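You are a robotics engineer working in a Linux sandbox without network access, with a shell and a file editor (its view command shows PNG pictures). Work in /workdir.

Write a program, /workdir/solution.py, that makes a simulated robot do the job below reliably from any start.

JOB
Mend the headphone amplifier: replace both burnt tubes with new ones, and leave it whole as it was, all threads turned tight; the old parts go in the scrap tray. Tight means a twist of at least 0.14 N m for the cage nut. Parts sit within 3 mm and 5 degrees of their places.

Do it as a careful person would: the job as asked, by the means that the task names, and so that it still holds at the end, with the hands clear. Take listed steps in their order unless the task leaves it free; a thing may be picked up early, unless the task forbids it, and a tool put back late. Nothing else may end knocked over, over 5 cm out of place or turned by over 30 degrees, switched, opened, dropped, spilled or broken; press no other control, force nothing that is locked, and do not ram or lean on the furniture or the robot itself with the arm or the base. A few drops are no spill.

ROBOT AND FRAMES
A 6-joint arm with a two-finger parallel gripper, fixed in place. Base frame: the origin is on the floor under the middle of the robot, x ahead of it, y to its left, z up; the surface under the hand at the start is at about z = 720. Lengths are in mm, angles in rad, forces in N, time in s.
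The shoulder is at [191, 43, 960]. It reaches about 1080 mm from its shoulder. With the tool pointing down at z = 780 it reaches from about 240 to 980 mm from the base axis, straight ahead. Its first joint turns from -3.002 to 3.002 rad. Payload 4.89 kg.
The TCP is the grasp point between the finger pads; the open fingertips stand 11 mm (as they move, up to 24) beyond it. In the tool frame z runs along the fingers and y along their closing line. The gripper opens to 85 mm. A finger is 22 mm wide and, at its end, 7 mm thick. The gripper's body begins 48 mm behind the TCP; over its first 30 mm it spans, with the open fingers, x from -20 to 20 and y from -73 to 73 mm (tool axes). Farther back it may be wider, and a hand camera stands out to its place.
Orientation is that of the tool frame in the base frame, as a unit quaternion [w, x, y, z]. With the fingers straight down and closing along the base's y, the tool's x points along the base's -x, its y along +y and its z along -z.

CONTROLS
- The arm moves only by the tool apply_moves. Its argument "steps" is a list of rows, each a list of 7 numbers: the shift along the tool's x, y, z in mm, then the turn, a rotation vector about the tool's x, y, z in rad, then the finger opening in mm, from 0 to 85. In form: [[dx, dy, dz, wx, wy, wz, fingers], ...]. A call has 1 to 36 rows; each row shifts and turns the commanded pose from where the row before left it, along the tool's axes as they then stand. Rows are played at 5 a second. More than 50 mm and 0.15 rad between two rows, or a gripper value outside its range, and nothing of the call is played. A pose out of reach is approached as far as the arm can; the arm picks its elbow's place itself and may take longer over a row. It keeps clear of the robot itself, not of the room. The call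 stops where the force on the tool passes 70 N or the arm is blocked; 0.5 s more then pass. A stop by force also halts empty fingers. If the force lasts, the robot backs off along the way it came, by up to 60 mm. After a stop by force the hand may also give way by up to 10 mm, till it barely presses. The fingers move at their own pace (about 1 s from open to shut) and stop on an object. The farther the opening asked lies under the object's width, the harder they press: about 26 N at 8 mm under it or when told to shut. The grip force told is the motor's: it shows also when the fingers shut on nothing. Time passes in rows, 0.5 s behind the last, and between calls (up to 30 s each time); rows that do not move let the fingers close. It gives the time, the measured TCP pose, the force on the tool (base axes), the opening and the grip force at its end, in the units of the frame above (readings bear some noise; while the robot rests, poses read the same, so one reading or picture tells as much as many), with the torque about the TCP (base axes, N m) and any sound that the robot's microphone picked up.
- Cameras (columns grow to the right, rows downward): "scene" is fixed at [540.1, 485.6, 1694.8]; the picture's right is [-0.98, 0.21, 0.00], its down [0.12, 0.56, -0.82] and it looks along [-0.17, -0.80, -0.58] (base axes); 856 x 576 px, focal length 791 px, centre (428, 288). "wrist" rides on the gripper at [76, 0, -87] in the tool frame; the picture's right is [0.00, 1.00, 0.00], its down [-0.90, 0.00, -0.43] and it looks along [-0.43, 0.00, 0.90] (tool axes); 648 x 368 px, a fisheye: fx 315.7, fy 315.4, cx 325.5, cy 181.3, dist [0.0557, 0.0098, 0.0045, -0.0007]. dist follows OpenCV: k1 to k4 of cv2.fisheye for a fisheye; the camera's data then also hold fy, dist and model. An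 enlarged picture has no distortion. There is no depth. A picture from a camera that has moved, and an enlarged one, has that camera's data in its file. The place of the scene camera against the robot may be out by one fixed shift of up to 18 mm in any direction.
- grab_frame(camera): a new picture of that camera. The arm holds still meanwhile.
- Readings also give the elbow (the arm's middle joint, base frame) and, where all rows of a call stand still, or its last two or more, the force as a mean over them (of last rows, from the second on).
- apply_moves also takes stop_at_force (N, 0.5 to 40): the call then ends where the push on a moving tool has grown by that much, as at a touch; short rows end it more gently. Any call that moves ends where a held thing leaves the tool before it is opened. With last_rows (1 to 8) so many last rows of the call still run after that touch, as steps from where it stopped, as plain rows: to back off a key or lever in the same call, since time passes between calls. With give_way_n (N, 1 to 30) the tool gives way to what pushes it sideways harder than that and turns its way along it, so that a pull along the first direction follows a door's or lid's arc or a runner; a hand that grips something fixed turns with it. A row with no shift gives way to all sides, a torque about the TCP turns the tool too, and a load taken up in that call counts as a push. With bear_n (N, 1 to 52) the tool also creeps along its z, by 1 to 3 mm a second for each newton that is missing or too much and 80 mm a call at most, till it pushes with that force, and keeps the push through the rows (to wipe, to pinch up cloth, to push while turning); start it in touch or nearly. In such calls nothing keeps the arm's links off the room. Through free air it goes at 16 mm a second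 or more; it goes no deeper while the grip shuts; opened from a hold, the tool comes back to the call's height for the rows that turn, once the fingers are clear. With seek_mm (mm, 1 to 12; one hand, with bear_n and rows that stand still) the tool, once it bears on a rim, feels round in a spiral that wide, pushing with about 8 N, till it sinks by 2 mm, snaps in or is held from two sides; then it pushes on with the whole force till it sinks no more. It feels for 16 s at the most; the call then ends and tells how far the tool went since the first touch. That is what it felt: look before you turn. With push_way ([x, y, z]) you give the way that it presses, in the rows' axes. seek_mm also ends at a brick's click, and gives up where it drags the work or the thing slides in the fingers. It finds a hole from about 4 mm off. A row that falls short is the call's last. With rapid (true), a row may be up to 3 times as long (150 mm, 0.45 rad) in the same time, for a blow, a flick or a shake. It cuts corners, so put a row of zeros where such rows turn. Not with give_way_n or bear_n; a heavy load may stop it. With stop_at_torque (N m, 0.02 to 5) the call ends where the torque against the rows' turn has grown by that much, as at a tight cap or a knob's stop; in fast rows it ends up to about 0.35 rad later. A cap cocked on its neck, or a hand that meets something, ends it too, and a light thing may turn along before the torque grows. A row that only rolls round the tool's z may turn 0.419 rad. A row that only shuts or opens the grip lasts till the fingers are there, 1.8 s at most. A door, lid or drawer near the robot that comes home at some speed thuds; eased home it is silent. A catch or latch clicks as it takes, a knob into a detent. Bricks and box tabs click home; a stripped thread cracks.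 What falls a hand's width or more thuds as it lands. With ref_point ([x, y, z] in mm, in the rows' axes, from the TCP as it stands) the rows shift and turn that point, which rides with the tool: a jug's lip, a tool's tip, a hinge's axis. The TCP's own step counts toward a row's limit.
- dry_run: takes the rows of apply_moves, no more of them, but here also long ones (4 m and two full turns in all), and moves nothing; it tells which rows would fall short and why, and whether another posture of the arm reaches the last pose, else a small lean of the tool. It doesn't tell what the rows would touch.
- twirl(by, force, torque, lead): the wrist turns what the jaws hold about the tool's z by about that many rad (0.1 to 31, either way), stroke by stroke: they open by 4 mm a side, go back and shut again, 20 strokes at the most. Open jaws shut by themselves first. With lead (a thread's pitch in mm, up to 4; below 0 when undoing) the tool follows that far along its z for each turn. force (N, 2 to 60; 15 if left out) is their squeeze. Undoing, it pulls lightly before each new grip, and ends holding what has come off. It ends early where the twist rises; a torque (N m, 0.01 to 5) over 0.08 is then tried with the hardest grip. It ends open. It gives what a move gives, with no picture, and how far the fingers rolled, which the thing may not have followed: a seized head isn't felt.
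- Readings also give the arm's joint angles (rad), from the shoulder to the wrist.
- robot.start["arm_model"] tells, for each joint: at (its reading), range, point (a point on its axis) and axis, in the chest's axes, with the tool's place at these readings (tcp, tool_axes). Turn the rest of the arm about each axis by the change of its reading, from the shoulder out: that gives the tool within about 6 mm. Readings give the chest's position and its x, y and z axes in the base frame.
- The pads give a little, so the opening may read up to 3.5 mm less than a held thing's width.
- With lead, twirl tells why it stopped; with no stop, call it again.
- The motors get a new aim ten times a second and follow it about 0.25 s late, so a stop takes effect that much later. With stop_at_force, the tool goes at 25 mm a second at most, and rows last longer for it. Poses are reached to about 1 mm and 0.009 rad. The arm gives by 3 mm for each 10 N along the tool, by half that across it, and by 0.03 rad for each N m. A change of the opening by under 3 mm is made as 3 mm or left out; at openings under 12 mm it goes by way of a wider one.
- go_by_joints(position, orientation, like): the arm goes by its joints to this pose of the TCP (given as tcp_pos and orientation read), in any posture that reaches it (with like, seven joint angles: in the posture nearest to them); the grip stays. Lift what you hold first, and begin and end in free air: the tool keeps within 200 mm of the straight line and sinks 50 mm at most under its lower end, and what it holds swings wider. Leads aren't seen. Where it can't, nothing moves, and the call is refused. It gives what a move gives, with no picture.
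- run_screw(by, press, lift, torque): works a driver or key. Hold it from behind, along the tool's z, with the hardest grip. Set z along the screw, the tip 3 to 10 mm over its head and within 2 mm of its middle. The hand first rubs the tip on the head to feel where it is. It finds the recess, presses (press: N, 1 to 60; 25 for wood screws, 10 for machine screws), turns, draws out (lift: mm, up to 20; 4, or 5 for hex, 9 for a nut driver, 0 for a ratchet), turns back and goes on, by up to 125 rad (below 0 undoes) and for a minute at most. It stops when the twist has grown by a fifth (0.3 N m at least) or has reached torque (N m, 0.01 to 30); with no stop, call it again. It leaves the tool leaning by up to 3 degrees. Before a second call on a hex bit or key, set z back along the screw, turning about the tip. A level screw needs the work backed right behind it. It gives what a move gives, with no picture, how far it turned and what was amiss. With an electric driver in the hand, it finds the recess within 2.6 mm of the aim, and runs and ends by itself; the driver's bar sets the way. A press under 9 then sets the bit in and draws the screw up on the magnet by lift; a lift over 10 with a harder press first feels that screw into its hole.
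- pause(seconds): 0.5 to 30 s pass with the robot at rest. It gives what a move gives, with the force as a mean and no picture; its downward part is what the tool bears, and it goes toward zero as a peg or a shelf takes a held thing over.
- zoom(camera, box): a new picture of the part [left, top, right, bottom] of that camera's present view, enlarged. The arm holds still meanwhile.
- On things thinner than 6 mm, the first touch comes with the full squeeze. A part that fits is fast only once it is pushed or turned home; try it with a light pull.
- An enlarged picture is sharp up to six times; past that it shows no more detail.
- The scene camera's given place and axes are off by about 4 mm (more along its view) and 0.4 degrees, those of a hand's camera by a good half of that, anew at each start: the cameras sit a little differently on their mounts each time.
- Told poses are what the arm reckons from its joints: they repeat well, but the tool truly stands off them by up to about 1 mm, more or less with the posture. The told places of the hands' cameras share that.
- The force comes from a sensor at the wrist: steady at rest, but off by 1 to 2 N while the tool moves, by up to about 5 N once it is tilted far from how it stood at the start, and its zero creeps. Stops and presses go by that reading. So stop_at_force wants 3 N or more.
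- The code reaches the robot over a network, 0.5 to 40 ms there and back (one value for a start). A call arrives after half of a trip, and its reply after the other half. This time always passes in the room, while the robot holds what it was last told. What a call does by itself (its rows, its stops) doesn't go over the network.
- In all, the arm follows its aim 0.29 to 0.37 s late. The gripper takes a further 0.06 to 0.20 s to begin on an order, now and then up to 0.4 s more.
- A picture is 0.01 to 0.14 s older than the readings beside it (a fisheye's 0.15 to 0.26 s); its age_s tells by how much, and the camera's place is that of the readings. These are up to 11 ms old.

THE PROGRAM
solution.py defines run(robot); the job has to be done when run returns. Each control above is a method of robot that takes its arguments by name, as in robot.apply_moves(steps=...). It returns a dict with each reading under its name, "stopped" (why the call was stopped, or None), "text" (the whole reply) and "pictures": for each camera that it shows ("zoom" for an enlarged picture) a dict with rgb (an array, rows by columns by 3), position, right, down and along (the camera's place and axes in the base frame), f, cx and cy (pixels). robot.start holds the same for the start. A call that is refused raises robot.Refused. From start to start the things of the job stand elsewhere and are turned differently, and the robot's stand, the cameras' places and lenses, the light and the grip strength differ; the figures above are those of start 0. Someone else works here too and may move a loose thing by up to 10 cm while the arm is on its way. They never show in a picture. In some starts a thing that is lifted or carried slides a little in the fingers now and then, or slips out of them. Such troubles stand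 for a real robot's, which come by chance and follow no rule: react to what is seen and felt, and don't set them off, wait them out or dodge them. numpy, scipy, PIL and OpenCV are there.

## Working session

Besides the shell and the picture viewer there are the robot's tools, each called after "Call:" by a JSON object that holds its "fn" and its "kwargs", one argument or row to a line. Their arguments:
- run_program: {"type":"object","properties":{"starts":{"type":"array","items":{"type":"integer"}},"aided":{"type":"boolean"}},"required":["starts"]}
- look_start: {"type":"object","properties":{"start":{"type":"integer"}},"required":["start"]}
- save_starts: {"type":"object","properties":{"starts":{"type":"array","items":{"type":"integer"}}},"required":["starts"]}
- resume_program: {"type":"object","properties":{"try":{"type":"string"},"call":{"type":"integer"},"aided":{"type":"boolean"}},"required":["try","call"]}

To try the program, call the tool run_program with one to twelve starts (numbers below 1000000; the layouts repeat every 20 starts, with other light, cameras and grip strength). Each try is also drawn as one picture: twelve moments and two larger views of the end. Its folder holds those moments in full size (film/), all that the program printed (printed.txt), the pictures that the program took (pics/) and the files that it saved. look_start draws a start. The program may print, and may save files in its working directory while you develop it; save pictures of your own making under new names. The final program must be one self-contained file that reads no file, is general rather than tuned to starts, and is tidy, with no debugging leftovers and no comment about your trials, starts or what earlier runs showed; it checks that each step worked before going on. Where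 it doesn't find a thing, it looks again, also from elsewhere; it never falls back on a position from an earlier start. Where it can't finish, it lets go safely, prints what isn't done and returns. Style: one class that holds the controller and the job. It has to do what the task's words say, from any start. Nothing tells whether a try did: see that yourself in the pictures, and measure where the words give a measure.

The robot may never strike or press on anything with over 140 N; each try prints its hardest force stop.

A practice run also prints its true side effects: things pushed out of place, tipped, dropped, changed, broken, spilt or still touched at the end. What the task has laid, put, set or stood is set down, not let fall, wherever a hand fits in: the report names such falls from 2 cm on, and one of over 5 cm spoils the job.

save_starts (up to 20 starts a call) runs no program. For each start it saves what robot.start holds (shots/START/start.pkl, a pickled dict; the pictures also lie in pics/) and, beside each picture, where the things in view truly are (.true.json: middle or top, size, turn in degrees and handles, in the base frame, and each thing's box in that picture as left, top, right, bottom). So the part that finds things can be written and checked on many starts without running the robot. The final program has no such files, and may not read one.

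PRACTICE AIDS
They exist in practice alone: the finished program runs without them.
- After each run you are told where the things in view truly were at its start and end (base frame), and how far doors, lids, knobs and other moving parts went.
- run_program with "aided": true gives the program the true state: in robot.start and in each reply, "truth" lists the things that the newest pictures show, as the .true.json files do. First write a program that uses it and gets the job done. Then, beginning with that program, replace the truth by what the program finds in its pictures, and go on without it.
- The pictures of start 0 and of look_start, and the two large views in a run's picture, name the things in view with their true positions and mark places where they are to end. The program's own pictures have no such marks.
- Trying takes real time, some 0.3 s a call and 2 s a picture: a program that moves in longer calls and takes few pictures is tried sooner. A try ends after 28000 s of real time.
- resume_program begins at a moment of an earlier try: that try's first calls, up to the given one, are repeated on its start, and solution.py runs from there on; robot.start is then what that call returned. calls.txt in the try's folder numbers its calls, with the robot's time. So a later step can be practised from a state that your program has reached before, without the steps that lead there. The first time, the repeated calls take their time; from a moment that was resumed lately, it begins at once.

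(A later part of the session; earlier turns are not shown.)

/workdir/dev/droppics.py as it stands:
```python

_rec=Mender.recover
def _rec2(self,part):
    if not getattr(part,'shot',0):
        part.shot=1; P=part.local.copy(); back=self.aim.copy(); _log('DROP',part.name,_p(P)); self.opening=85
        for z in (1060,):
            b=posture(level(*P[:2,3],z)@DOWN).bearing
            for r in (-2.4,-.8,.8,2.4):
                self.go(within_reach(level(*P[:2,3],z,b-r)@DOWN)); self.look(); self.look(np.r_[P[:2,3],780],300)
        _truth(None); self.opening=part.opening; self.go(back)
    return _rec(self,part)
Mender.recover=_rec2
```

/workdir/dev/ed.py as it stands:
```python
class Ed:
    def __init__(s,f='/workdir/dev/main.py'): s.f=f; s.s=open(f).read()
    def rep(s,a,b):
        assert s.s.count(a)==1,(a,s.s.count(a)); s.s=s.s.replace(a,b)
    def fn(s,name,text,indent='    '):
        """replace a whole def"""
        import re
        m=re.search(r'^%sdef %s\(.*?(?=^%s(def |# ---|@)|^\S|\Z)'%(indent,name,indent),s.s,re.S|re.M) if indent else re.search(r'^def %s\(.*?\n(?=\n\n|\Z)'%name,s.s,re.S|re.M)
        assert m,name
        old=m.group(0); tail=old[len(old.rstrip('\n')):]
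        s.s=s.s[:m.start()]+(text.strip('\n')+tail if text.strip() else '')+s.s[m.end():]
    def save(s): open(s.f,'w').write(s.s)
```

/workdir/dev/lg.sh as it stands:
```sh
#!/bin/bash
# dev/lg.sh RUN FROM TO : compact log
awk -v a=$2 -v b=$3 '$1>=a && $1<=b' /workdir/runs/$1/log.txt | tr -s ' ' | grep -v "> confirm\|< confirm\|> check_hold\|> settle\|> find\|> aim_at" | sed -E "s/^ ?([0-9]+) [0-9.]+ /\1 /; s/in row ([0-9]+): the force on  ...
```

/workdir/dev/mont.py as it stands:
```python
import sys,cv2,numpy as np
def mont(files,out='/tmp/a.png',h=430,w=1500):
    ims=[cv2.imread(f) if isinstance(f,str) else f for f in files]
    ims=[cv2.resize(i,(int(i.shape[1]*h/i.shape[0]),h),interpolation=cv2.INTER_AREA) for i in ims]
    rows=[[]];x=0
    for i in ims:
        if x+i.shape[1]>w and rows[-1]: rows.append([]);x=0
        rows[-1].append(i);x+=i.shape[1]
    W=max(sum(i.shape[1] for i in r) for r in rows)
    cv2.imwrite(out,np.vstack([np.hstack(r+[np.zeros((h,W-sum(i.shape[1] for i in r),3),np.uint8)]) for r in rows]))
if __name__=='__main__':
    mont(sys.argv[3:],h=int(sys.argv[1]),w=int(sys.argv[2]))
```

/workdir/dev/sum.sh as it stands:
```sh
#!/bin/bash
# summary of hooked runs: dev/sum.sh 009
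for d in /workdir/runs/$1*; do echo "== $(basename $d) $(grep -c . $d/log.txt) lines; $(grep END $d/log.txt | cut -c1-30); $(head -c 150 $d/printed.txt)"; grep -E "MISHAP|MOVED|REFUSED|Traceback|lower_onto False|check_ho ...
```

Call:
{"fn": "run_program", "kwargs": {
  "starts": [10,15,21,23,24,25,26,27,28,29,31,37],
  "aided": true
}}

```text
start 10: the program ran to its end; ended at 813 s after 422 calls; force stops 0; side effects: none; picture: runs/010_start10/film.png
truly, at the start (base frame, mm): headphone amplifier middle [508.0, 599.0, 802.0], turned -41.0 degrees; tube retainer middle [486.0, 573.0, 848.0], turned -41.0 degrees; tube cage middle [486.0, 573.0, 833.0], turned -41.0 degrees; new tube middle [712.0, 411.0, 770.0], turned -35.0 degrees; new tube middle [750.0, 465.0, 770.0], turned -35.0 degrees; cage nut middle [411.0, 638.0, 885.0], turned -41.0 degrees; cage nut middle [561.0, 508.0, 885.0], turned -41.0 degrees; burnt tube middle [461.0, 594.0, 807.0], turned -41.0 degrees; burnt tube middle [510.0, 552.0, 807.0], turned -41.0 degrees; scrap tray top [338.0, 896.0, 724.0], turned -54.0 degrees
truly, at the end (base frame, mm): headphone amplifier middle [508.0, 599.0, 802.0], turned -41.0 degrees; tube retainer middle [486.0, 573.0, 848.0], turned -41.0 degrees; tube cage middle [485.0, 573.0, 833.0], turned -41.0 degrees; new tube middle [510.0, 552.0, 807.0], turned -11.0 degrees; new tube middle [461.0, 594.0, 807.0], turned -102.0 degrees; cage nut middle [411.0, 638.0, 885.0], turned 158.0 degrees; cage nut middle [560.0, 508.0, 885.0], turned -130.0 degrees; burnt tube middle [312.0, 871.0, 764.0], turned -24.0 degrees; burnt tube middle [379.0, 899.0, 764.0], turned 36.0 degrees; scrap tray top [338.0, 896.0, 724.0],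 turned -54.0 degrees; tube stand middle [731.0, 438.0, 730.0], turned -35.0 degrees; amplifier leaflet middle [704.0, 778.0, 853.0], turned -42.0 degrees

start 15: the program ran to its end; ended at 612 s after 341 calls; force stops 0; side effects: none; picture: runs/010_start15/film.png
truly, at the start (base frame, mm): headphone amplifier middle [452.0, 557.0, 802.0], turned -22.0 degrees; tube retainer middle [439.0, 526.0, 848.0], turned -22.0 degrees; tube cage middle [439.0, 526.0, 833.0], turned -22.0 degrees; new tube middle [654.0, 427.0, 770.0], turned -54.0 degrees; new tube middle [707.0, 466.0, 770.0], turned -54.0 degrees; cage nut middle [347.0, 563.0, 885.0], turned -22.0 degrees; cage nut middle [530.0, 488.0, 885.0], turned -22.0 degrees; burnt tube middle [409.0, 538.0, 807.0], turned -22.0 degrees; burnt tube middle [468.0, 514.0, 807.0], turned -22.0 degrees; scrap tray top [302.0, 865.0, 724.0], turned -56.0 degrees
truly, at the end (base frame, mm): headphone amplifier middle [452.0, 557.0, 802.0], turned -22.0 degrees; tube retainer middle [439.0, 525.0, 848.0], turned -22.0 degrees; tube cage middle [155.0, 667.0, 786.0], turned 13.0 degrees; new tube middle [409.0, 538.0, 807.0], turned -82.0 degrees; new tube middle [468.0, 514.0, 807.0], turned -37.0 degrees; retainer cap middle [374.0, 552.0, 860.0], turned -41.0 degrees; retainer cap middle [504.0, 499.0, 860.0], turned 10.0 degrees; cage nut middle [401.0, 390.0, 727.0], turned -8.0 degrees; cage nut middle [330.0, 420.0, 727.0], turned -8.0 degrees; burnt tube middle [274.0, 846.0, 764.0], turned 4.0 degrees; burnt tube middle [333.0, 884.0, 764.0], turned 64.0 degrees; scrap tray top [302.0, 865.0, 724.0], turned -56.0 degrees
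Stopped: the cage was not found after it fell. Not done: refit the cage, tighten a cage nut, tighten a cage nut.

start 21: the program ran to its end; ended at 877 s after 467 calls; force stops 0; side effects: none; picture: runs/010_start21/film.png
truly, at the start (base frame, mm): headphone amplifier middle [393.0, 425.0, 802.0], turned -37.0 degrees; tube retainer middle [373.0, 398.0, 848.0], turned -37.0 degrees; tube cage middle [373.0, 398.0, 833.0], turned -37.0 degrees; new tube middle [622.0, 384.0, 770.0], turned -41.0 degrees; new tube middle [665.0, 434.0, 770.0], turned -41.0 degrees; cage nut middle [294.0, 458.0, 885.0], turned -37.0 degrees; cage nut middle [452.0, 338.0, 885.0], turned -37.0 degrees; burnt tube middle [347.0, 418.0, 807.0], turned -37.0 degrees; burnt tube middle [398.0, 379.0, 807.0], turned -37.0 degrees; scrap tray top [294.0, 866.0, 724.0], turned -20.0 degrees
truly, at the end (base frame, mm): headphone amplifier middle [392.0, 426.0, 802.0], turned -38.0 degrees; tube retainer middle [371.0, 400.0, 848.0], turned -39.0 degrees; tube cage middle [370.0, 400.0, 833.0], turned -38.0 degrees; new tube middle [345.0, 420.0, 807.0], turned 7.0 degrees; new tube middle [396.0, 380.0, 807.0], turned -114.0 degrees; cage nut middle [293.0, 461.0, 885.0], turned 58.0 degrees; cage nut middle [448.0, 338.0, 885.0], turned -51.0 degrees; burnt tube middle [282.0, 834.0, 764.0], turned 33.0 degrees; burnt tube middle [321.0, 893.0, 764.0], turned 71.0 degrees; scrap tray top [294.0, 866.0, 724.0], turned -20.0 degrees; tube stand middle [643.0, 409.0, 730.0], turned -40.0 degrees; folded tour t-shirt middle [687.0, 205.0, 772.0], turned -45.0 degrees; folded tour t-shirt middle [683.0, 203.0, 751.0], turned -44.0 degrees; folded tour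 t-shirt middle [688.0, 199.0, 730.0], turned -46.0 degrees

start 23: the program ran to its end; ended at 508 s after 277 calls; force stops 0; side effects: none; picture: runs/010_start23/film.png
truly, at the start (base frame, mm): headphone amplifier middle [315.0, -528.0, 802.0], turned -129.0 degrees; tube cage middle [289.0, -507.0, 833.0], turned -129.0 degrees; new tube middle [102.0, -548.0, 770.0], turned 162.0 degrees; new tube middle [81.0, -611.0, 770.0], turned 162.0 degrees; cage nut middle [351.0, -430.0, 885.0], turned -129.0 degrees; cage nut middle [227.0, -584.0, 885.0], turned -129.0 degrees; burnt tube middle [309.0, -482.0, 807.0], turned -129.0 degrees; burnt tube middle [269.0, -532.0, 807.0], turned -129.0 degrees; scrap tray top [597.0, -574.0, 724.0], turned -159.0 degrees
truly, at the end (base frame, mm): headphone amplifier middle [315.0, -528.0, 802.0], turned -129.0 degrees; tube retainer middle [532.0, -357.0, 724.0], turned -80.0 degrees; tube cage middle [-99.0, -740.0, 786.0], turned -180.0 degrees; new tube middle [269.0, -532.0, 807.0], turned -159.0 degrees; new tube middle [309.0, -482.0, 807.0], turned -174.0 degrees; retainer cap middle [459.0, -619.0, 727.0], turned -120.0 degrees; retainer cap middle [469.0, -370.0, 727.0], turned -105.0 degrees; cage nut middle [170.0, -389.0, 727.0], turned -143.0 degrees; cage nut middle [130.0, -442.0, 727.0], turned 53.0 degrees; burnt tube middle [584.0, -540.0, 764.0], turned -99.0 degrees; burnt tube middle [610.0, -607.0, 764.0], turned -107.0 degrees; scrap tray top [597.0, -574.0, 724.0], turned -159.0 degrees; scrap tray middle [597.0, -574.0, 734.0], turned -159.0 degrees; tour t-shirt middle [812.0, -420.0, 757.0], its own corners (two of the hem, then the upper outer ends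) [[728.0, -410.0, 722.0], [819.0, -393.0, 722.0], [829.0, -521.0, 721.0], [754.0, -345.0, 721.0]], the middle of its top edge [900.0, -489.0, 727.0], 17% lying open
Stopped: the retainer was not found after it fell. Not done: refit the retainer, refit a cap, refit a cap, refit the cage, tighten a cage nut, tighten a cage nut.

start 24: the program ran to its end; ended at 864 s after 454 calls; force stops 0; side effects: none; picture: runs/010_start24/film.png
truly, at the start (base frame, mm): headphone amplifier middle [334.0, 454.0, 802.0], turned -49.0 degrees; tube retainer middle [309.0, 431.0, 848.0], turned -49.0 degrees; tube cage middle [309.0, 431.0, 833.0], turned -49.0 degrees; new tube middle [732.0, 290.0, 770.0], turned -29.0 degrees; new tube middle [764.0, 348.0, 770.0], turned -29.0 degrees; cage nut middle [243.0, 506.0, 885.0], turned -49.0 degrees; cage nut middle [374.0, 357.0, 885.0], turned -49.0 degrees; burnt tube middle [287.0, 455.0, 807.0], turned -49.0 degrees; burnt tube middle [330.0, 407.0, 807.0], turned -49.0 degrees; scrap tray top [346.0, 737.0, 724.0], turned -25.0 degrees; folded tour t-shirt middle [793.0, 99.0, 772.0], turned -45.0 degrees
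truly, at the end (base frame, mm): headphone amplifier middle [334.0, 453.0, 802.0], turned -48.0 degrees; tube retainer middle [308.0, 431.0, 848.0], turned -49.0 degrees; tube cage middle [309.0, 430.0, 833.0], turned -48.0 degrees; new tube middle [330.0, 407.0, 807.0], turned 42.0 degrees; new tube middle [287.0, 455.0, 807.0], turned 41.0 degrees; cage nut middle [243.0, 505.0, 885.0], turned 30.0 degrees; cage nut middle [374.0, 357.0, 885.0], turned -136.0 degrees; burnt tube middle [330.0, 705.0, 764.0], turned -24.0 degrees; burnt tube middle [360.0, 768.0, 764.0], turned -84.0 degrees; scrap tray top [346.0, 737.0, 724.0], turned -25.0 degrees

start 25: the program ran to its end; ended at 534 s after 280 calls; force stops 0; side effects: none; picture: runs/010_start25/film.png
truly, at the start (base frame, mm): headphone amplifier middle [500.0, -543.0, 802.0], turned -100.0 degrees; tube retainer middle [467.0, -537.0, 848.0], turned -100.0 degrees; tube cage middle [467.0, -537.0, 833.0], turned -100.0 degrees; new tube middle [341.0, -781.0, 770.0], turned -131.0 degrees; new tube middle [390.0, -824.0, 770.0], turned -131.0 degrees; retainer cap middle [480.0, -468.0, 860.0], turned -100.0 degrees; cage nut middle [485.0, -440.0, 885.0], turned -100.0 degrees; cage nut middle [449.0, -635.0, 885.0], turned -100.0 degrees; burnt tube middle [473.0, -506.0, 807.0], turned -100.0 degrees; burnt tube middle [461.0, -569.0, 807.0], turned -100.0 degrees; scrap tray top [779.0, -380.0, 724.0], turned -137.0 degrees
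truly, at the end (base frame, mm): headphone amplifier middle [500.0, -543.0, 802.0], turned -101.0 degrees; tube retainer middle [551.0, -370.0, 724.0], turned -169.0 degrees; tube cage middle [150.0, -642.0, 786.0], turned -150.0 degrees; new tube middle [473.0, -505.0, 807.0], turned -146.0 degrees; new tube middle [461.0, -568.0, 807.0], turned -115.0 degrees; retainer cap middle [349.0, -440.0, 727.0], turned -105.0 degrees; retainer cap middle [270.0, -480.0, 727.0], turned -165.0 degrees; cage nut middle [331.0, -499.0, 727.0], turned -112.0 degrees; cage nut middle [320.0, -569.0, 727.0], turned -68.0 degrees; burnt tube middle [802.0, -406.0, 764.0], turned -77.0 degrees; burnt tube middle [755.0, -356.0, 764.0], turned -25.0 degrees; scrap tray top [779.0, -380.0, 724.0], turned -137.0 degrees; tour t-shirt middle [765.0, -182.0, 757.0], its own corners (two of the hem, then the upper outer ends) [[699.0, -235.0, 722.0], [751.0, -157.0, 722.0], [849.0, -242.0, 721.0], [672.0, -170.0, 721.0]], the middle of its top edge [876.0, -168.0, 727.0], 17% lying open; scrap tray middle [779.0, -380.0, 734.0], turned -137.0 degrees
Stopped: the retainer was not found after it fell. Not done: refit the retainer, refit a cap, refit a cap, refit the cage, tighten a cage nut, tighten a cage nut.

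start 26: the program ran to its end; ended at 875 s after 459 calls; force stops 0; side effects: none; picture: runs/010_start26/film.png
truly, at the start (base frame, mm): headphone amplifier middle [613.0, 39.0, 802.0], turned -125.0 degrees; tube retainer middle [585.0, 59.0, 848.0], turned -125.0 degrees; tube cage middle [585.0, 59.0, 833.0], turned -125.0 degrees; new tube middle [761.0, -257.0, 770.0], turned -96.0 degrees; new tube middle [826.0, -264.0, 770.0], turned -96.0 degrees; retainer cap middle [545.0, 1.0, 860.0], turned -125.0 degrees; cage nut middle [641.0, 140.0, 885.0], turned -125.0 degrees; cage nut middle [528.0, -23.0, 885.0], turned -125.0 degrees; burnt tube middle [603.0, 85.0, 807.0], turned -125.0 degrees; burnt tube middle [566.0, 32.0, 807.0], turned -125.0 degrees; scrap tray top [825.0, 329.0, 724.0], turned -66.0 degrees; tour t-shirt middle [620.0, 462.0, 757.0], its own corners (two of the hem, then the upper outer ends) [[610.0, 378.0, 722.0], [593.0, 470.0, 722.0], [721.0, 479.0, 721.0], [545.0, 405.0, 721.0]], the middle of its top edge [689.0, 550.0, 727.0], 17% lying open
truly, at the end (base frame, mm): headphone amplifier middle [613.0, 40.0, 802.0], turned -125.0 degrees; tube retainer middle [585.0, 60.0, 848.0], turned -125.0 degrees; tube cage middle [585.0, 60.0, 833.0], turned -125.0 degrees; new tube middle [566.0, 34.0, 807.0], turned -65.0 degrees; new tube middle [603.0, 86.0, 807.0], turned -50.0 degrees; retainer cap middle [545.0, 3.0, 860.0], turned -110.0 degrees; cage nut middle [641.0, 141.0, 885.0], turned -163.0 degrees; cage nut middle [528.0, -21.0, 885.0], turned 1.0 degrees; burnt tube middle [859.0, 342.0, 764.0], turned -95.0 degrees; burnt tube middle [794.0, 315.0, 764.0], turned -126.0 degrees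; scrap tray top [825.0, 329.0, 724.0], turned -66.0 degrees

start 27: the program ran to its end; ended at 311 s after 176 calls; force stops 0; side effects: none; picture: runs/010_start27/film.png
truly, at the start (base frame, mm): headphone amplifier middle [578.0, 222.0, 802.0], turned -91.0 degrees; tube retainer middle [544.0, 223.0, 848.0], turned -91.0 degrees; tube cage middle [544.0, 223.0, 833.0], turned -91.0 degrees; new tube middle [765.0, 115.0, 770.0], turned -48.0 degrees; new tube middle [814.0, 159.0, 770.0], turned -48.0 degrees; cage nut middle [545.0, 322.0, 885.0], turned -91.0 degrees; cage nut middle [542.0, 124.0, 885.0], turned -91.0 degrees; burnt tube middle [544.0, 255.0, 807.0], turned -91.0 degrees; burnt tube middle [543.0, 191.0, 807.0], turned -91.0 degrees; folded tour t-shirt middle [829.0, -78.0, 772.0], turned -45.0 degrees; folded tour t-shirt middle [825.0, -80.0, 751.0], turned -44.0 degrees
truly, at the end (base frame, mm): headphone amplifier middle [578.0, 222.0, 802.0], turned -91.0 degrees; tube retainer middle [544.0, 223.0, 848.0], turned -91.0 degrees; tube cage middle [546.0, 223.0, 833.0], turned -91.0 degrees; new tube middle [765.0, 115.0, 770.0], turned -48.0 degrees; new tube middle [814.0, 159.0, 770.0], turned -48.0 degrees; retainer cap middle [543.0, 153.0, 860.0], turned -91.0 degrees; cage nut middle [562.0, -1.0, 727.0], turned -98.0 degrees; cage nut middle [432.0, 420.0, 727.0], turned -68.0 degrees; burnt tube middle [544.0, 255.0, 807.0], turned -91.0 degrees; burnt tube middle [543.0, 191.0, 807.0], turned -91.0 degrees; scrap tray top [376.0, 572.0, 724.0], turned -67.0 degrees
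Stopped: the amplifier was not found. Not done: take off the cage, take off a cap, take off a cap, take off the retainer, scrap a burnt tube, scrap a burnt tube, fit a new tube, fit a new tube, refit the retainer, refit a cap, refit a cap, refit the cage, tighten a cage nut, tighten a cage nut.

start 28: the program ran to its end; ended at 824 s after 434 calls; force stops 0; side effects: none; picture: runs/010_start28/film.png
truly, at the start (base frame, mm): headphone amplifier middle [646.0, -102.0, 802.0], turned -87.0 degrees; tube retainer middle [612.0, -103.0, 848.0], turned -87.0 degrees; tube cage middle [612.0, -103.0, 833.0], turned -87.0 degrees; new tube middle [791.0, -301.0, 770.0], turned -86.0 degrees; new tube middle [857.0, -297.0, 770.0], turned -86.0 degrees; cage nut middle [607.0, -4.0, 885.0], turned -87.0 degrees; cage nut middle [617.0, -202.0, 885.0], turned -87.0 degrees; burnt tube middle [611.0, -71.0, 807.0], turned -87.0 degrees; burnt tube middle [614.0, -135.0, 807.0], turned -87.0 degrees; scrap tray top [887.0, 286.0, 724.0], turned -111.0 degrees; folded tour t-shirt middle [731.0, -491.0, 772.0], turned -90.0 degrees
truly, at the end (base frame, mm): headphone amplifier middle [646.0, -101.0, 802.0], turned -87.0 degrees; tube retainer middle [612.0, -103.0, 848.0], turned -87.0 degrees; tube cage middle [613.0, -103.0, 833.0], turned -87.0 degrees; new tube middle [610.0, -71.0, 807.0], turned -27.0 degrees; new tube middle [613.0, -135.0, 807.0], turned -102.0 degrees; cage nut middle [607.0, -4.0, 885.0], turned -36.0 degrees; cage nut middle [616.0, -202.0, 885.0], turned 158.0 degrees; burnt tube middle [854.0, 299.0, 764.0], turned -51.0 degrees; burnt tube middle [914.0, 259.0, 764.0], turned -21.0 degrees; scrap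 tray top [887.0, 286.0, 724.0], turned -111.0 degrees; tube stand middle [824.0, -299.0, 730.0], turned -86.0 degrees; folded tour t-shirt middle [731.0, -491.0, 772.0], turned -90.0 degrees; folded tour t-shirt middle [727.0, -489.0, 751.0], turned -89.0 degrees

start 29: the program ran to its end; ended at 878 s after 439 calls; force stops 0; side effects: none; picture: runs/010_start29/film.png
truly, at the start (base frame, mm): headphone amplifier middle [655.0, 285.0, 802.0], turned -27.0 degrees; tube cage middle [640.0, 255.0, 833.0], turned -27.0 degrees; new tube middle [697.0, 38.0, 770.0], turned -92.0 degrees; new tube middle [763.0, 35.0, 770.0], turned -92.0 degrees; cage nut middle [552.0, 300.0, 885.0], turned -27.0 degrees; cage nut middle [728.0, 210.0, 885.0], turned -27.0 degrees; burnt tube middle [612.0, 269.0, 807.0], turned -27.0 degrees; burnt tube middle [669.0, 240.0, 807.0], turned -27.0 degrees; scrap tray top [788.0, 604.0, 724.0], turned -112.0 degrees; tube stand middle [730.0, 37.0, 730.0], turned -92.0 degrees; folded tour t-shirt middle [631.0, -141.0, 772.0], turned -90.0 degrees; folded tour t-shirt middle [627.0, -139.0, 751.0], turned -89.0 degrees; folded tour t-shirt middle [627.0, -145.0, 730.0], turned -91.0 degrees; amplifier leaflet middle [933.0, 234.0, 853.0], turned -93.0 degrees
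truly, at the end (base frame, mm): headphone amplifier middle [656.0, 286.0, 802.0], turned -26.0 degrees; tube cage middle [642.0, 256.0, 833.0], turned -26.0 degrees; new tube middle [613.0, 270.0, 807.0], turned -86.0 degrees; new tube middle [670.0, 241.0, 807.0], turned -102.0 degrees; cage nut middle [553.0, 299.0, 885.0], turned 175.0 degrees; cage nut middle [730.0, 212.0, 885.0], turned 106.0 degrees; burnt tube middle [757.0, 617.0, 764.0], turned -53.0 degrees; burnt tube middle [814.0, 574.0, 764.0], turned -22.0 degrees; scrap tray top [788.0, 604.0, 724.0], turned -112.0 degrees; amplifier leaflet middle [933.0, 234.0, 853.0], turned -93.0 degrees; tube stand middle [730.0, 37.0, 730.0], turned -92.0 degrees

start 31: the program ran to its end; ended at 898 s after 463 calls; force stops 0; side effects: none; picture: runs/010_start31/film.png
truly, at the start (base frame, mm): headphone amplifier middle [831.0, -93.0, 802.0], turned -126.0 degrees; tube retainer middle [803.0, -73.0, 848.0], turned -126.0 degrees; tube cage middle [803.0, -73.0, 833.0], turned -126.0 degrees; new tube middle [849.0, -299.0, 770.0], turned -86.0 degrees; new tube middle [915.0, -294.0, 770.0], turned -86.0 degrees; cage nut middle [861.0, 7.0, 885.0], turned -126.0 degrees; cage nut middle [745.0, -153.0, 885.0], turned -126.0 degrees; burnt tube middle [822.0, -47.0, 807.0], turned -126.0 degrees; burnt tube middle [784.0, -99.0, 807.0], turned -126.0 degrees; scrap tray top [919.0, 240.0, 724.0], turned -83.0 degrees
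truly, at the end (base frame, mm): headphone amplifier middle [831.0, -93.0, 802.0], turned -126.0 degrees; tube cage middle [804.0, -74.0, 833.0], turned -126.0 degrees; new tube middle [785.0, -100.0, 807.0], turned 115.0 degrees; cage nut middle [861.0, 7.0, 885.0], turned -106.0 degrees; cage nut middle [746.0, -154.0, 885.0], turned -140.0 degrees; burnt tube middle [884.0, 234.0, 764.0], turned -113.0 degrees; tube stand middle [882.0, -296.0, 730.0], turned -86.0 degrees; amplifier leaflet middle [1107.0, -93.0, 853.0], turned -88.0 degrees; folded tour t-shirt middle [781.0, -491.0, 772.0], turned -90.0 degrees

start 37: the program ran to its end; ended at 828 s after 433 calls; force stops 0; side effects: none; picture: runs/010_start37/film.png
truly, at the start (base frame, mm): headphone amplifier middle [393.0, 542.0, 802.0], turned -36.0 degrees; tube retainer middle [373.0, 514.0, 848.0], turned -36.0 degrees; tube cage middle [373.0, 514.0, 833.0], turned -36.0 degrees; new tube middle [750.0, 385.0, 770.0], turned -35.0 degrees; new tube middle [789.0, 439.0, 770.0], turned -35.0 degrees; cage nut middle [293.0, 573.0, 885.0], turned -36.0 degrees; cage nut middle [452.0, 455.0, 885.0], turned -36.0 degrees; burnt tube middle [347.0, 533.0, 807.0], turned -36.0 degrees; burnt tube middle [399.0, 495.0, 807.0], turned -36.0 degrees; scrap tray top [460.0, 851.0, 724.0], turned -43.0 degrees
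truly, at the end (base frame, mm): headphone amplifier middle [393.0, 541.0, 802.0], turned -36.0 degrees; tube retainer middle [373.0, 514.0, 848.0], turned -36.0 degrees; tube cage middle [373.0, 515.0, 833.0], turned -37.0 degrees; new tube middle [347.0, 533.0, 807.0], turned -81.0 degrees; new tube middle [399.0, 495.0, 807.0], turned -6.0 degrees; retainer cap middle [316.0, 556.0, 860.0], turned -37.0 degrees; cage nut middle [293.0, 573.0, 885.0], turned -16.0 degrees; cage nut middle [453.0, 455.0, 885.0], turned -82.0 degrees; burnt tube middle [437.0, 825.0, 764.0], turned -43.0 degrees; burnt tube middle [497.0, 862.0, 764.0], turned 17.0 degrees; scrap tray top [460.0, 851.0, 724.0], turned -43.0 degrees
truly, parts that move: brown fan box right front ear turns from 90 (shut) to 0 (open) degrees: -0 at the start, -0 to -0 on the way, -0 at the end; brown fan box right side turns from 90 (shut) to 0 (open) degrees: 0 at the start, 0 to 0 on the way, 0 at the end
```

```bash
cd /workdir
dev/sum.sh 010 5 | cut -c1-90
```

```text
== 010_start10 748 lines;  422  812.8 END real 1645.7777; 
 289 540.3 < check_hold False
== 010_start15 665 lines;  341  611.8 END real 1301.5961; Stopped: the cage was not found 
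 313 573.1 MISHAP the cage slipped out of the fingers
 330 597.9 < confirm False
 332 603.0 MISHAP the cage was not found after it fell
 335 605.6 MISHAP the cage was not found after it fell
 338 607.8 MISHAP the cage was not found after it fell
== 010_start21 794 lines;  467  877.4 END real 2039.1949; 
 440 840.0 MOVED headphone amplifier [393.0, 425.0, 802.0] [392.0, 427.0, 802.0] -38.0
== 010_start23 528 lines;  277  508.3 END real 1095.0845; Stopped: the retainer was not fo
 252 474.9 MISHAP the retainer slipped out of the fingers
 268 500.0 MISHAP the retainer was not found after it fell
 271 502.3 MISHAP the retainer was not found after it fell
 274 504.3 MISHAP the retainer was not found after it fell
== 010_start24 811 lines;  454  864.4 END real 1999.9402; 
 252 486.7 MISHAP the retainer is not where it should be
 256 495.4 < confirm False
 348 638.6 < confirm False
== 010_start25 531 lines;  280  534.0 END real 1080.8567; Stopped: the retainer was not fo
 255 500.6 MISHAP the retainer slipped out of the fingers
 271 525.2 MISHAP the retainer was not found after it fell
 274 527.5 MISHAP the retainer was not found after it fell
 277 529.7 MISHAP the retainer was not found after it fell
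== 010_start26 786 lines;  459  875.2 END real 1885.2890; 
 365 700.6 MOVED headphone amplifier [613.0, 39.0, 802.0] [612.0, 41.0, 802.0] -125.0
== 010_start27 347 lines;  176  311.0 END real 669.44125; Stopped: the amplifier was not f
 133 251.5 MISHAP the cage slipped out of the fingers
 149 275.4 < confirm False
 151 278.6 < confirm False
 153 281.1 < confirm False
 153 281.1 < confirm False
== 010_start28 760 lines;  434  823.9 END real 1732.1004; 
== 010_start29 777 lines;  439  877.9 END real 1885.7355; 
 300 584.9 < lower_onto False
== 010_start31 811 lines;  463  897.5 END real 1868.9107; 
 251 498.1 MISHAP the retainer is not where it should be
 255 507.2 < confirm False
== 010_start37 766 lines;  433  827.9 END real 1748.6182; 
 280 531.2 < confirm False
```

```bash
cd /workdir && for a in "15 310 313" "23 249 252" "25 252 255" "27 130 133"; do set -- $a; echo "== $1"; dev/lg.sh 010_start$1 $2 $3 | grep -v " T " | cut -c1-150; awk -v n=$3 '$1>n' runs/010_start$1/log.txt | grep " T tube \(cage\|ret\)" | head -2 | tr -s ' '; done; for s in 10 15 21 23 24 25 26 27 28 29 31 37; do echo -n "$s: "; grep " hold (" runs/010_start$s/log.txt | awk '{printf "%s ", $6}'; echo; done
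```

```text
== 15
310 . 7 {f: 6} [148.9,641.3,856.1] F [-0.1,0.4,-0.3] Tz 0.03 g 35.6 
311 . 1 [148.8,641.4,856.1] F [-0.3,0.6,0.3] Tz 0.05 g 14.0 
312 . 4 {f: 30} [149.1,641.4,870.8] F [0.1,-0.1,-3.7] Tz 0.03 g 14.0 
312 > mount_part
313 . 18 [149.3,641.8,999.0] F [0.1,-0.1,-0.8] Tz 0.02 g 0.0 in row 5: the held thing left the tool; the commanded pose is now t 
313 STOP stopped in row 5: the held thing left the tool; the commanded pose is now the measured one | 873] / chest position: [0.0,
313 MISHAP the cage slipped out of the fingers
313 > draw_back
 327 588.9 T tube retainer [439.0, 525.0, 848.0] -22.0 0 [844.0, 852.0]
 327 588.9 T tube cage [155.0, 667.0, 786.0] 13.0 0 [720.0, 852.0]
== 23
249 . 4 {f: 6} [539.5,-360.9,744.9] F [-0.8,-0.3,0.4] Tz 0.01 g 48.1 
250 . 1 [539.5,-360.9,745.0] F [-0.6,-0.5,0.3] Tz 0.0 g 34.0 
251 . 4 {f: 30} [539.9,-361.0,759.6] F [-0.6,-0.8,-0.8] Tz -0.01 g 34.0 
251 > mount_part
252 . 18 [539.6,-361.1,902.0] F [-0.2,0.0,0.0] Tz 0.0 g 0.0 in row 5: the held thing left the tool; the commanded pose is now t 
252 STOP stopped in row 5: the held thing left the tool; the commanded pose is now the measured one | st position: [0.1,-0.3,960.1
252 MISHAP the retainer slipped out of the fingers
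252 > draw_back
 266 495.9 T tube retainer [532.0, -357.0, 724.0] -80.0 0 [720.0, 728.0]
 266 495.9 T tube cage [-99.0, -740.0, 786.0] -180.0 0 [720.0, 852.0]
== 25
252 . 4 {f: 6} [550.2,-309.7,745.3] F [0.8,0.2,0.2] Tz 0.01 g 48.3 
253 . 1 [550.2,-309.7,745.5] F [1.0,0.1,0.6] Tz 0.02 g 34.0 
254 . 4 {f: 30} [550.3,-309.7,759.8] F [0.2,-0.5,-1.3] Tz 0.01 g 34.0 
254 > mount_part
255 . 23 [550.0,-311.7,928.2] F [0.5,-0.1,-0.2] Tz 0.0 g 0.0 in row 7: the held thing left the tool; the commanded pose is now t t
255 STOP stopped in row 7: the held thing left the tool; the commanded pose is now the measured one | ition: [-0.1,-0.0,960.1] / c
255 MISHAP the retainer slipped out of the fingers
255 > draw_back
 269 518.9 T tube retainer [551.0, -370.0, 724.0] -169.0 0 [720.0, 728.0]
 269 518.9 T tube cage [150.0, -642.0, 786.0] -150.0 0 [720.0, 852.0]
== 27
130 . 5 [544.0,221.6,930.2] F [0.3,0.6,1.1] Tz 0.0 g 36.4 
130 < miss [ 0.5 -0.04 -0.06]
131 . 7 {f: 6} [544.1,221.4,902.6] F [-1.0,1.1,0.7] Tz -0.01 g 36.4 
132 . 1 [544.0,221.3,902.7] F [-1.1,1.0,0.7] Tz -0.02 g 13.9 
133 . 33 {f: 30} [544.0,221.4,936.2] F [-0.8,0.1,0.3] Tz -0.04 g 0.0 in row 9: the held thing left the tool; the commanded pose is
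133 STOP stopped in row 9: the held thing left the tool; the commanded pose is now the measured one | 71] / chest position: [-0.0,
133 MISHAP the cage slipped out of the fingers
133 > draw_back
 147 268.3 T tube retainer [544.0, 223.0, 848.0] -91.0 0 [844.0, 852.0]
 147 268.3 T tube cage [546.0, 223.0, 833.0] -91.0 2 [766.0, 901.0]
10: 65.8 64.2 30.2 27.4 25.5 137.1 136.9 25.5 24.4 
15: 63.3 63.7 25.0 26.8 27.2 
21: 64.4 64.6 25.3 27.5 26.8 138.4 138.5 27.3 27.5 
23: 64.0 62.9 
24: 64.0 63.5 25.6 26.6 27.3 135.8 135.8 26.3 26.7 
25: 63.1 64.0 
26: 64.1 63.8 25.8 27.4 27.8 136.7 136.9 27.2 27.2 
27: 
28: 63.9 64.3 25.9 27.1 27.3 135.9 135.9 27.4 25.9 
29: 63.3 63.9 26.1 26.9 28.2 27.0 28.2 136.3 136.6 27.1 23.5 
31: 66.1 63.7 25.6 27.3 26.9 135.6 135.8 27.6 26.9 
37: 63.0 64.0 25.1 26.8 28.2 136.0 136.1 26.9 27.8 
```

```bash
cd /workdir && ls runs/010_start15/v03[12]*.jpg | xargs -n1 basename | tr '\n' ' '; ls runs/010_start27/v01[34]*.jpg | xargs -n1 basename | tr '\n' ' '; python3 dev/mont.py 380 1560 runs/010_start15/v0317.jpg runs/010_start15/v0318.jpg runs/010_start15/v0321.jpg runs/010_start25/v0259.jpg runs/010_start25/v0260.jpg runs/010_start24/v0252.jpg
```

```text
v0317.jpg v0318.jpg v0320.jpg v0321.jpg v0323.jpg v0324.jpg v0326.jpg v0327.jpg v0137.jpg v0138.jpg v0140.jpg v0141.jpg v0143.jpg v0144.jpg v0146.jpg v0147.jpg v0149.jpg 
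```

```bash
cd /workdir && dev/lg.sh 010_start24 248 262 | grep -v " T " | cut -c1-125 | head -24; dev/lg.sh 010_start21 432 447 | grep -v " T " | cut -c1-90
```

```text
248 . 6 [331.0,406.2,902.4] F [-0.2,1.0,-0.7] Tz 0.0 g 44.3 
248 < lower_onto True
248 > pick retainer
248 > reach_for retainer
249 . 18 [589.2,139.4,928.8] F [-0.4,1.5,-0.2] Tz 0.02 g 48.3 
250 fit v250 n290 q0.88 (590.1 138.9 720.0 y-135.0 t0.0) d [ 1.03 0.72 -0. ] [ 0. -0. -0.02] col 0.79
251 . 8 [590.0,140.1,783.3] F [-0.6,0.5,-0.3] Tz -0.01 g 48.3 
252 fit v252 n290 q0.03 (588.3 143.8 720.0 y-136.7 t0.0) d [-1.23 -3.98 0. ] [ 0. 0. -1.69] col 0.27
252 MISHAP the retainer is not where it should be
252 > draw_back
253 . 1 [589.9,140.1,783.4] F [-0.7,0.2,-0.3] Tz -0.02 g 60.5 
254 . 26 {f: 30} [589.5,139.9,913.3] F [0.2,0.7,-0.3] Tz -0.04 g 60.5 
254 > pick retainer
254 > reach_for retainer
255 . 5 [590.4,139.8,927.7] F [-0.4,0.4,0.4] Tz 0.01 g 48.3 
256 fit v256 n290 q0.01 (584.5 146.3 720.0 y-136.5 t0.0) d [-0.31 -8.42 0. ] [ 0. -0. -1.48] col 0.33
257 . 8 [590.5,140.4,1129.6] F [0.8,0.2,-0.7] Tz -0.01 g 48.3 
258 > search retainer 
258 fit v258 n276 q0.97 (525.6 150.9 720.0 y-135.4 t0.0) d [1.29 0.36 0. ] [-0. 0. -0.42] col 0.82
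258 < search True
259 . 9 [525.4,150.4,927.8] F [-0.3,0.9,-1.0] Tz 0.01 g 48.3 
260 fit v260 n290 q0.87 (525.3 151.2 720.0 y-135.4 t0.0) d [ 0.06 -0.45 -0. ] [ 0. -0. 0.02] col 0.83
261 . 8 [525.2,150.6,782.8] F [-0.5,0.6,-0.7] Tz 0.01 g 48.3 
262 fit v262 n290 q0.93 (525.6 151.3 720.0 y-135.5 t0.0) d [-0.2 -0.32 -0. ] [ 0. -0. -0.05] col 0.90
432 . 1 [447.0,338.5,904.8] F [-1.3,-11.6,1.9] Tz -0.03 g 22.0 
433 . 1 [447.0,338.4,904.8] F [0.3,-0.1,-0.2] Tz -0.02 g 32.5 
434 . 3 [447.6,342.3,904.3] F [0.2,-0.4,0.0] Tz -0.01 g 32.5 
435 . 1 [447.2,339.1,904.7] F [-2.0,-9.3,1.2] Tz -0.01 g 20.4 
436 . 13 {'stop_at_torque': 0.08} [447.2,337.2,903.7] F [-3.1,-14.8,4.5] Tz -0.01 g 20.0 
437 . 1 [447.3,337.1,903.6] F [0.0,0.0,0.1] Tz -0.02 g 30.0 
438 . 16 [448.4,342.8,902.6] F [-0.4,-0.9,-0.8] Tz -0.02 g 30.4 
439 . 1 [449.1,338.4,903.1] F [0.6,-17.0,2.3] Tz -0.01 g 20.4 
440 MOVED headphone amplifier [393.0,425.0,802.0] [392.0,427.0,802.0] -38.0
440 . 14 {'stop_at_torque': 0.08} [448.8,338.4,902.0] F [-0.4,-16.0,3.4] Tz -0.01 g 20.4 
441 . 1 [448.9,338.2,902.0] F [-0.4,0.3,0.1] Tz -0.03 g 30.0 
442 . 16 [447.2,342.8,902.0] F [-0.4,-1.7,-0.7] Tz -0.04 g 30.4 
443 . 1 [446.7,338.9,902.7] F [-2.6,-14.2,2.8] Tz -0.03 g 21.6 
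444 . 1 [446.8,338.7,902.7] F [0.4,0.1,0.0] Tz -0.01 g 32.5 
445 . 3 [447.4,343.3,902.8] F [0.1,-0.5,-0.3] Tz -0.02 g 32.5 
446 . 1 [446.2,339.5,903.0] F [-3.4,-12.3,4.4] Tz -0.04 g 21.6 
447 . 1 [446.2,339.4,903.0] F [-0.1,0.1,0.3] Tz -0.02 g 32.5 
```

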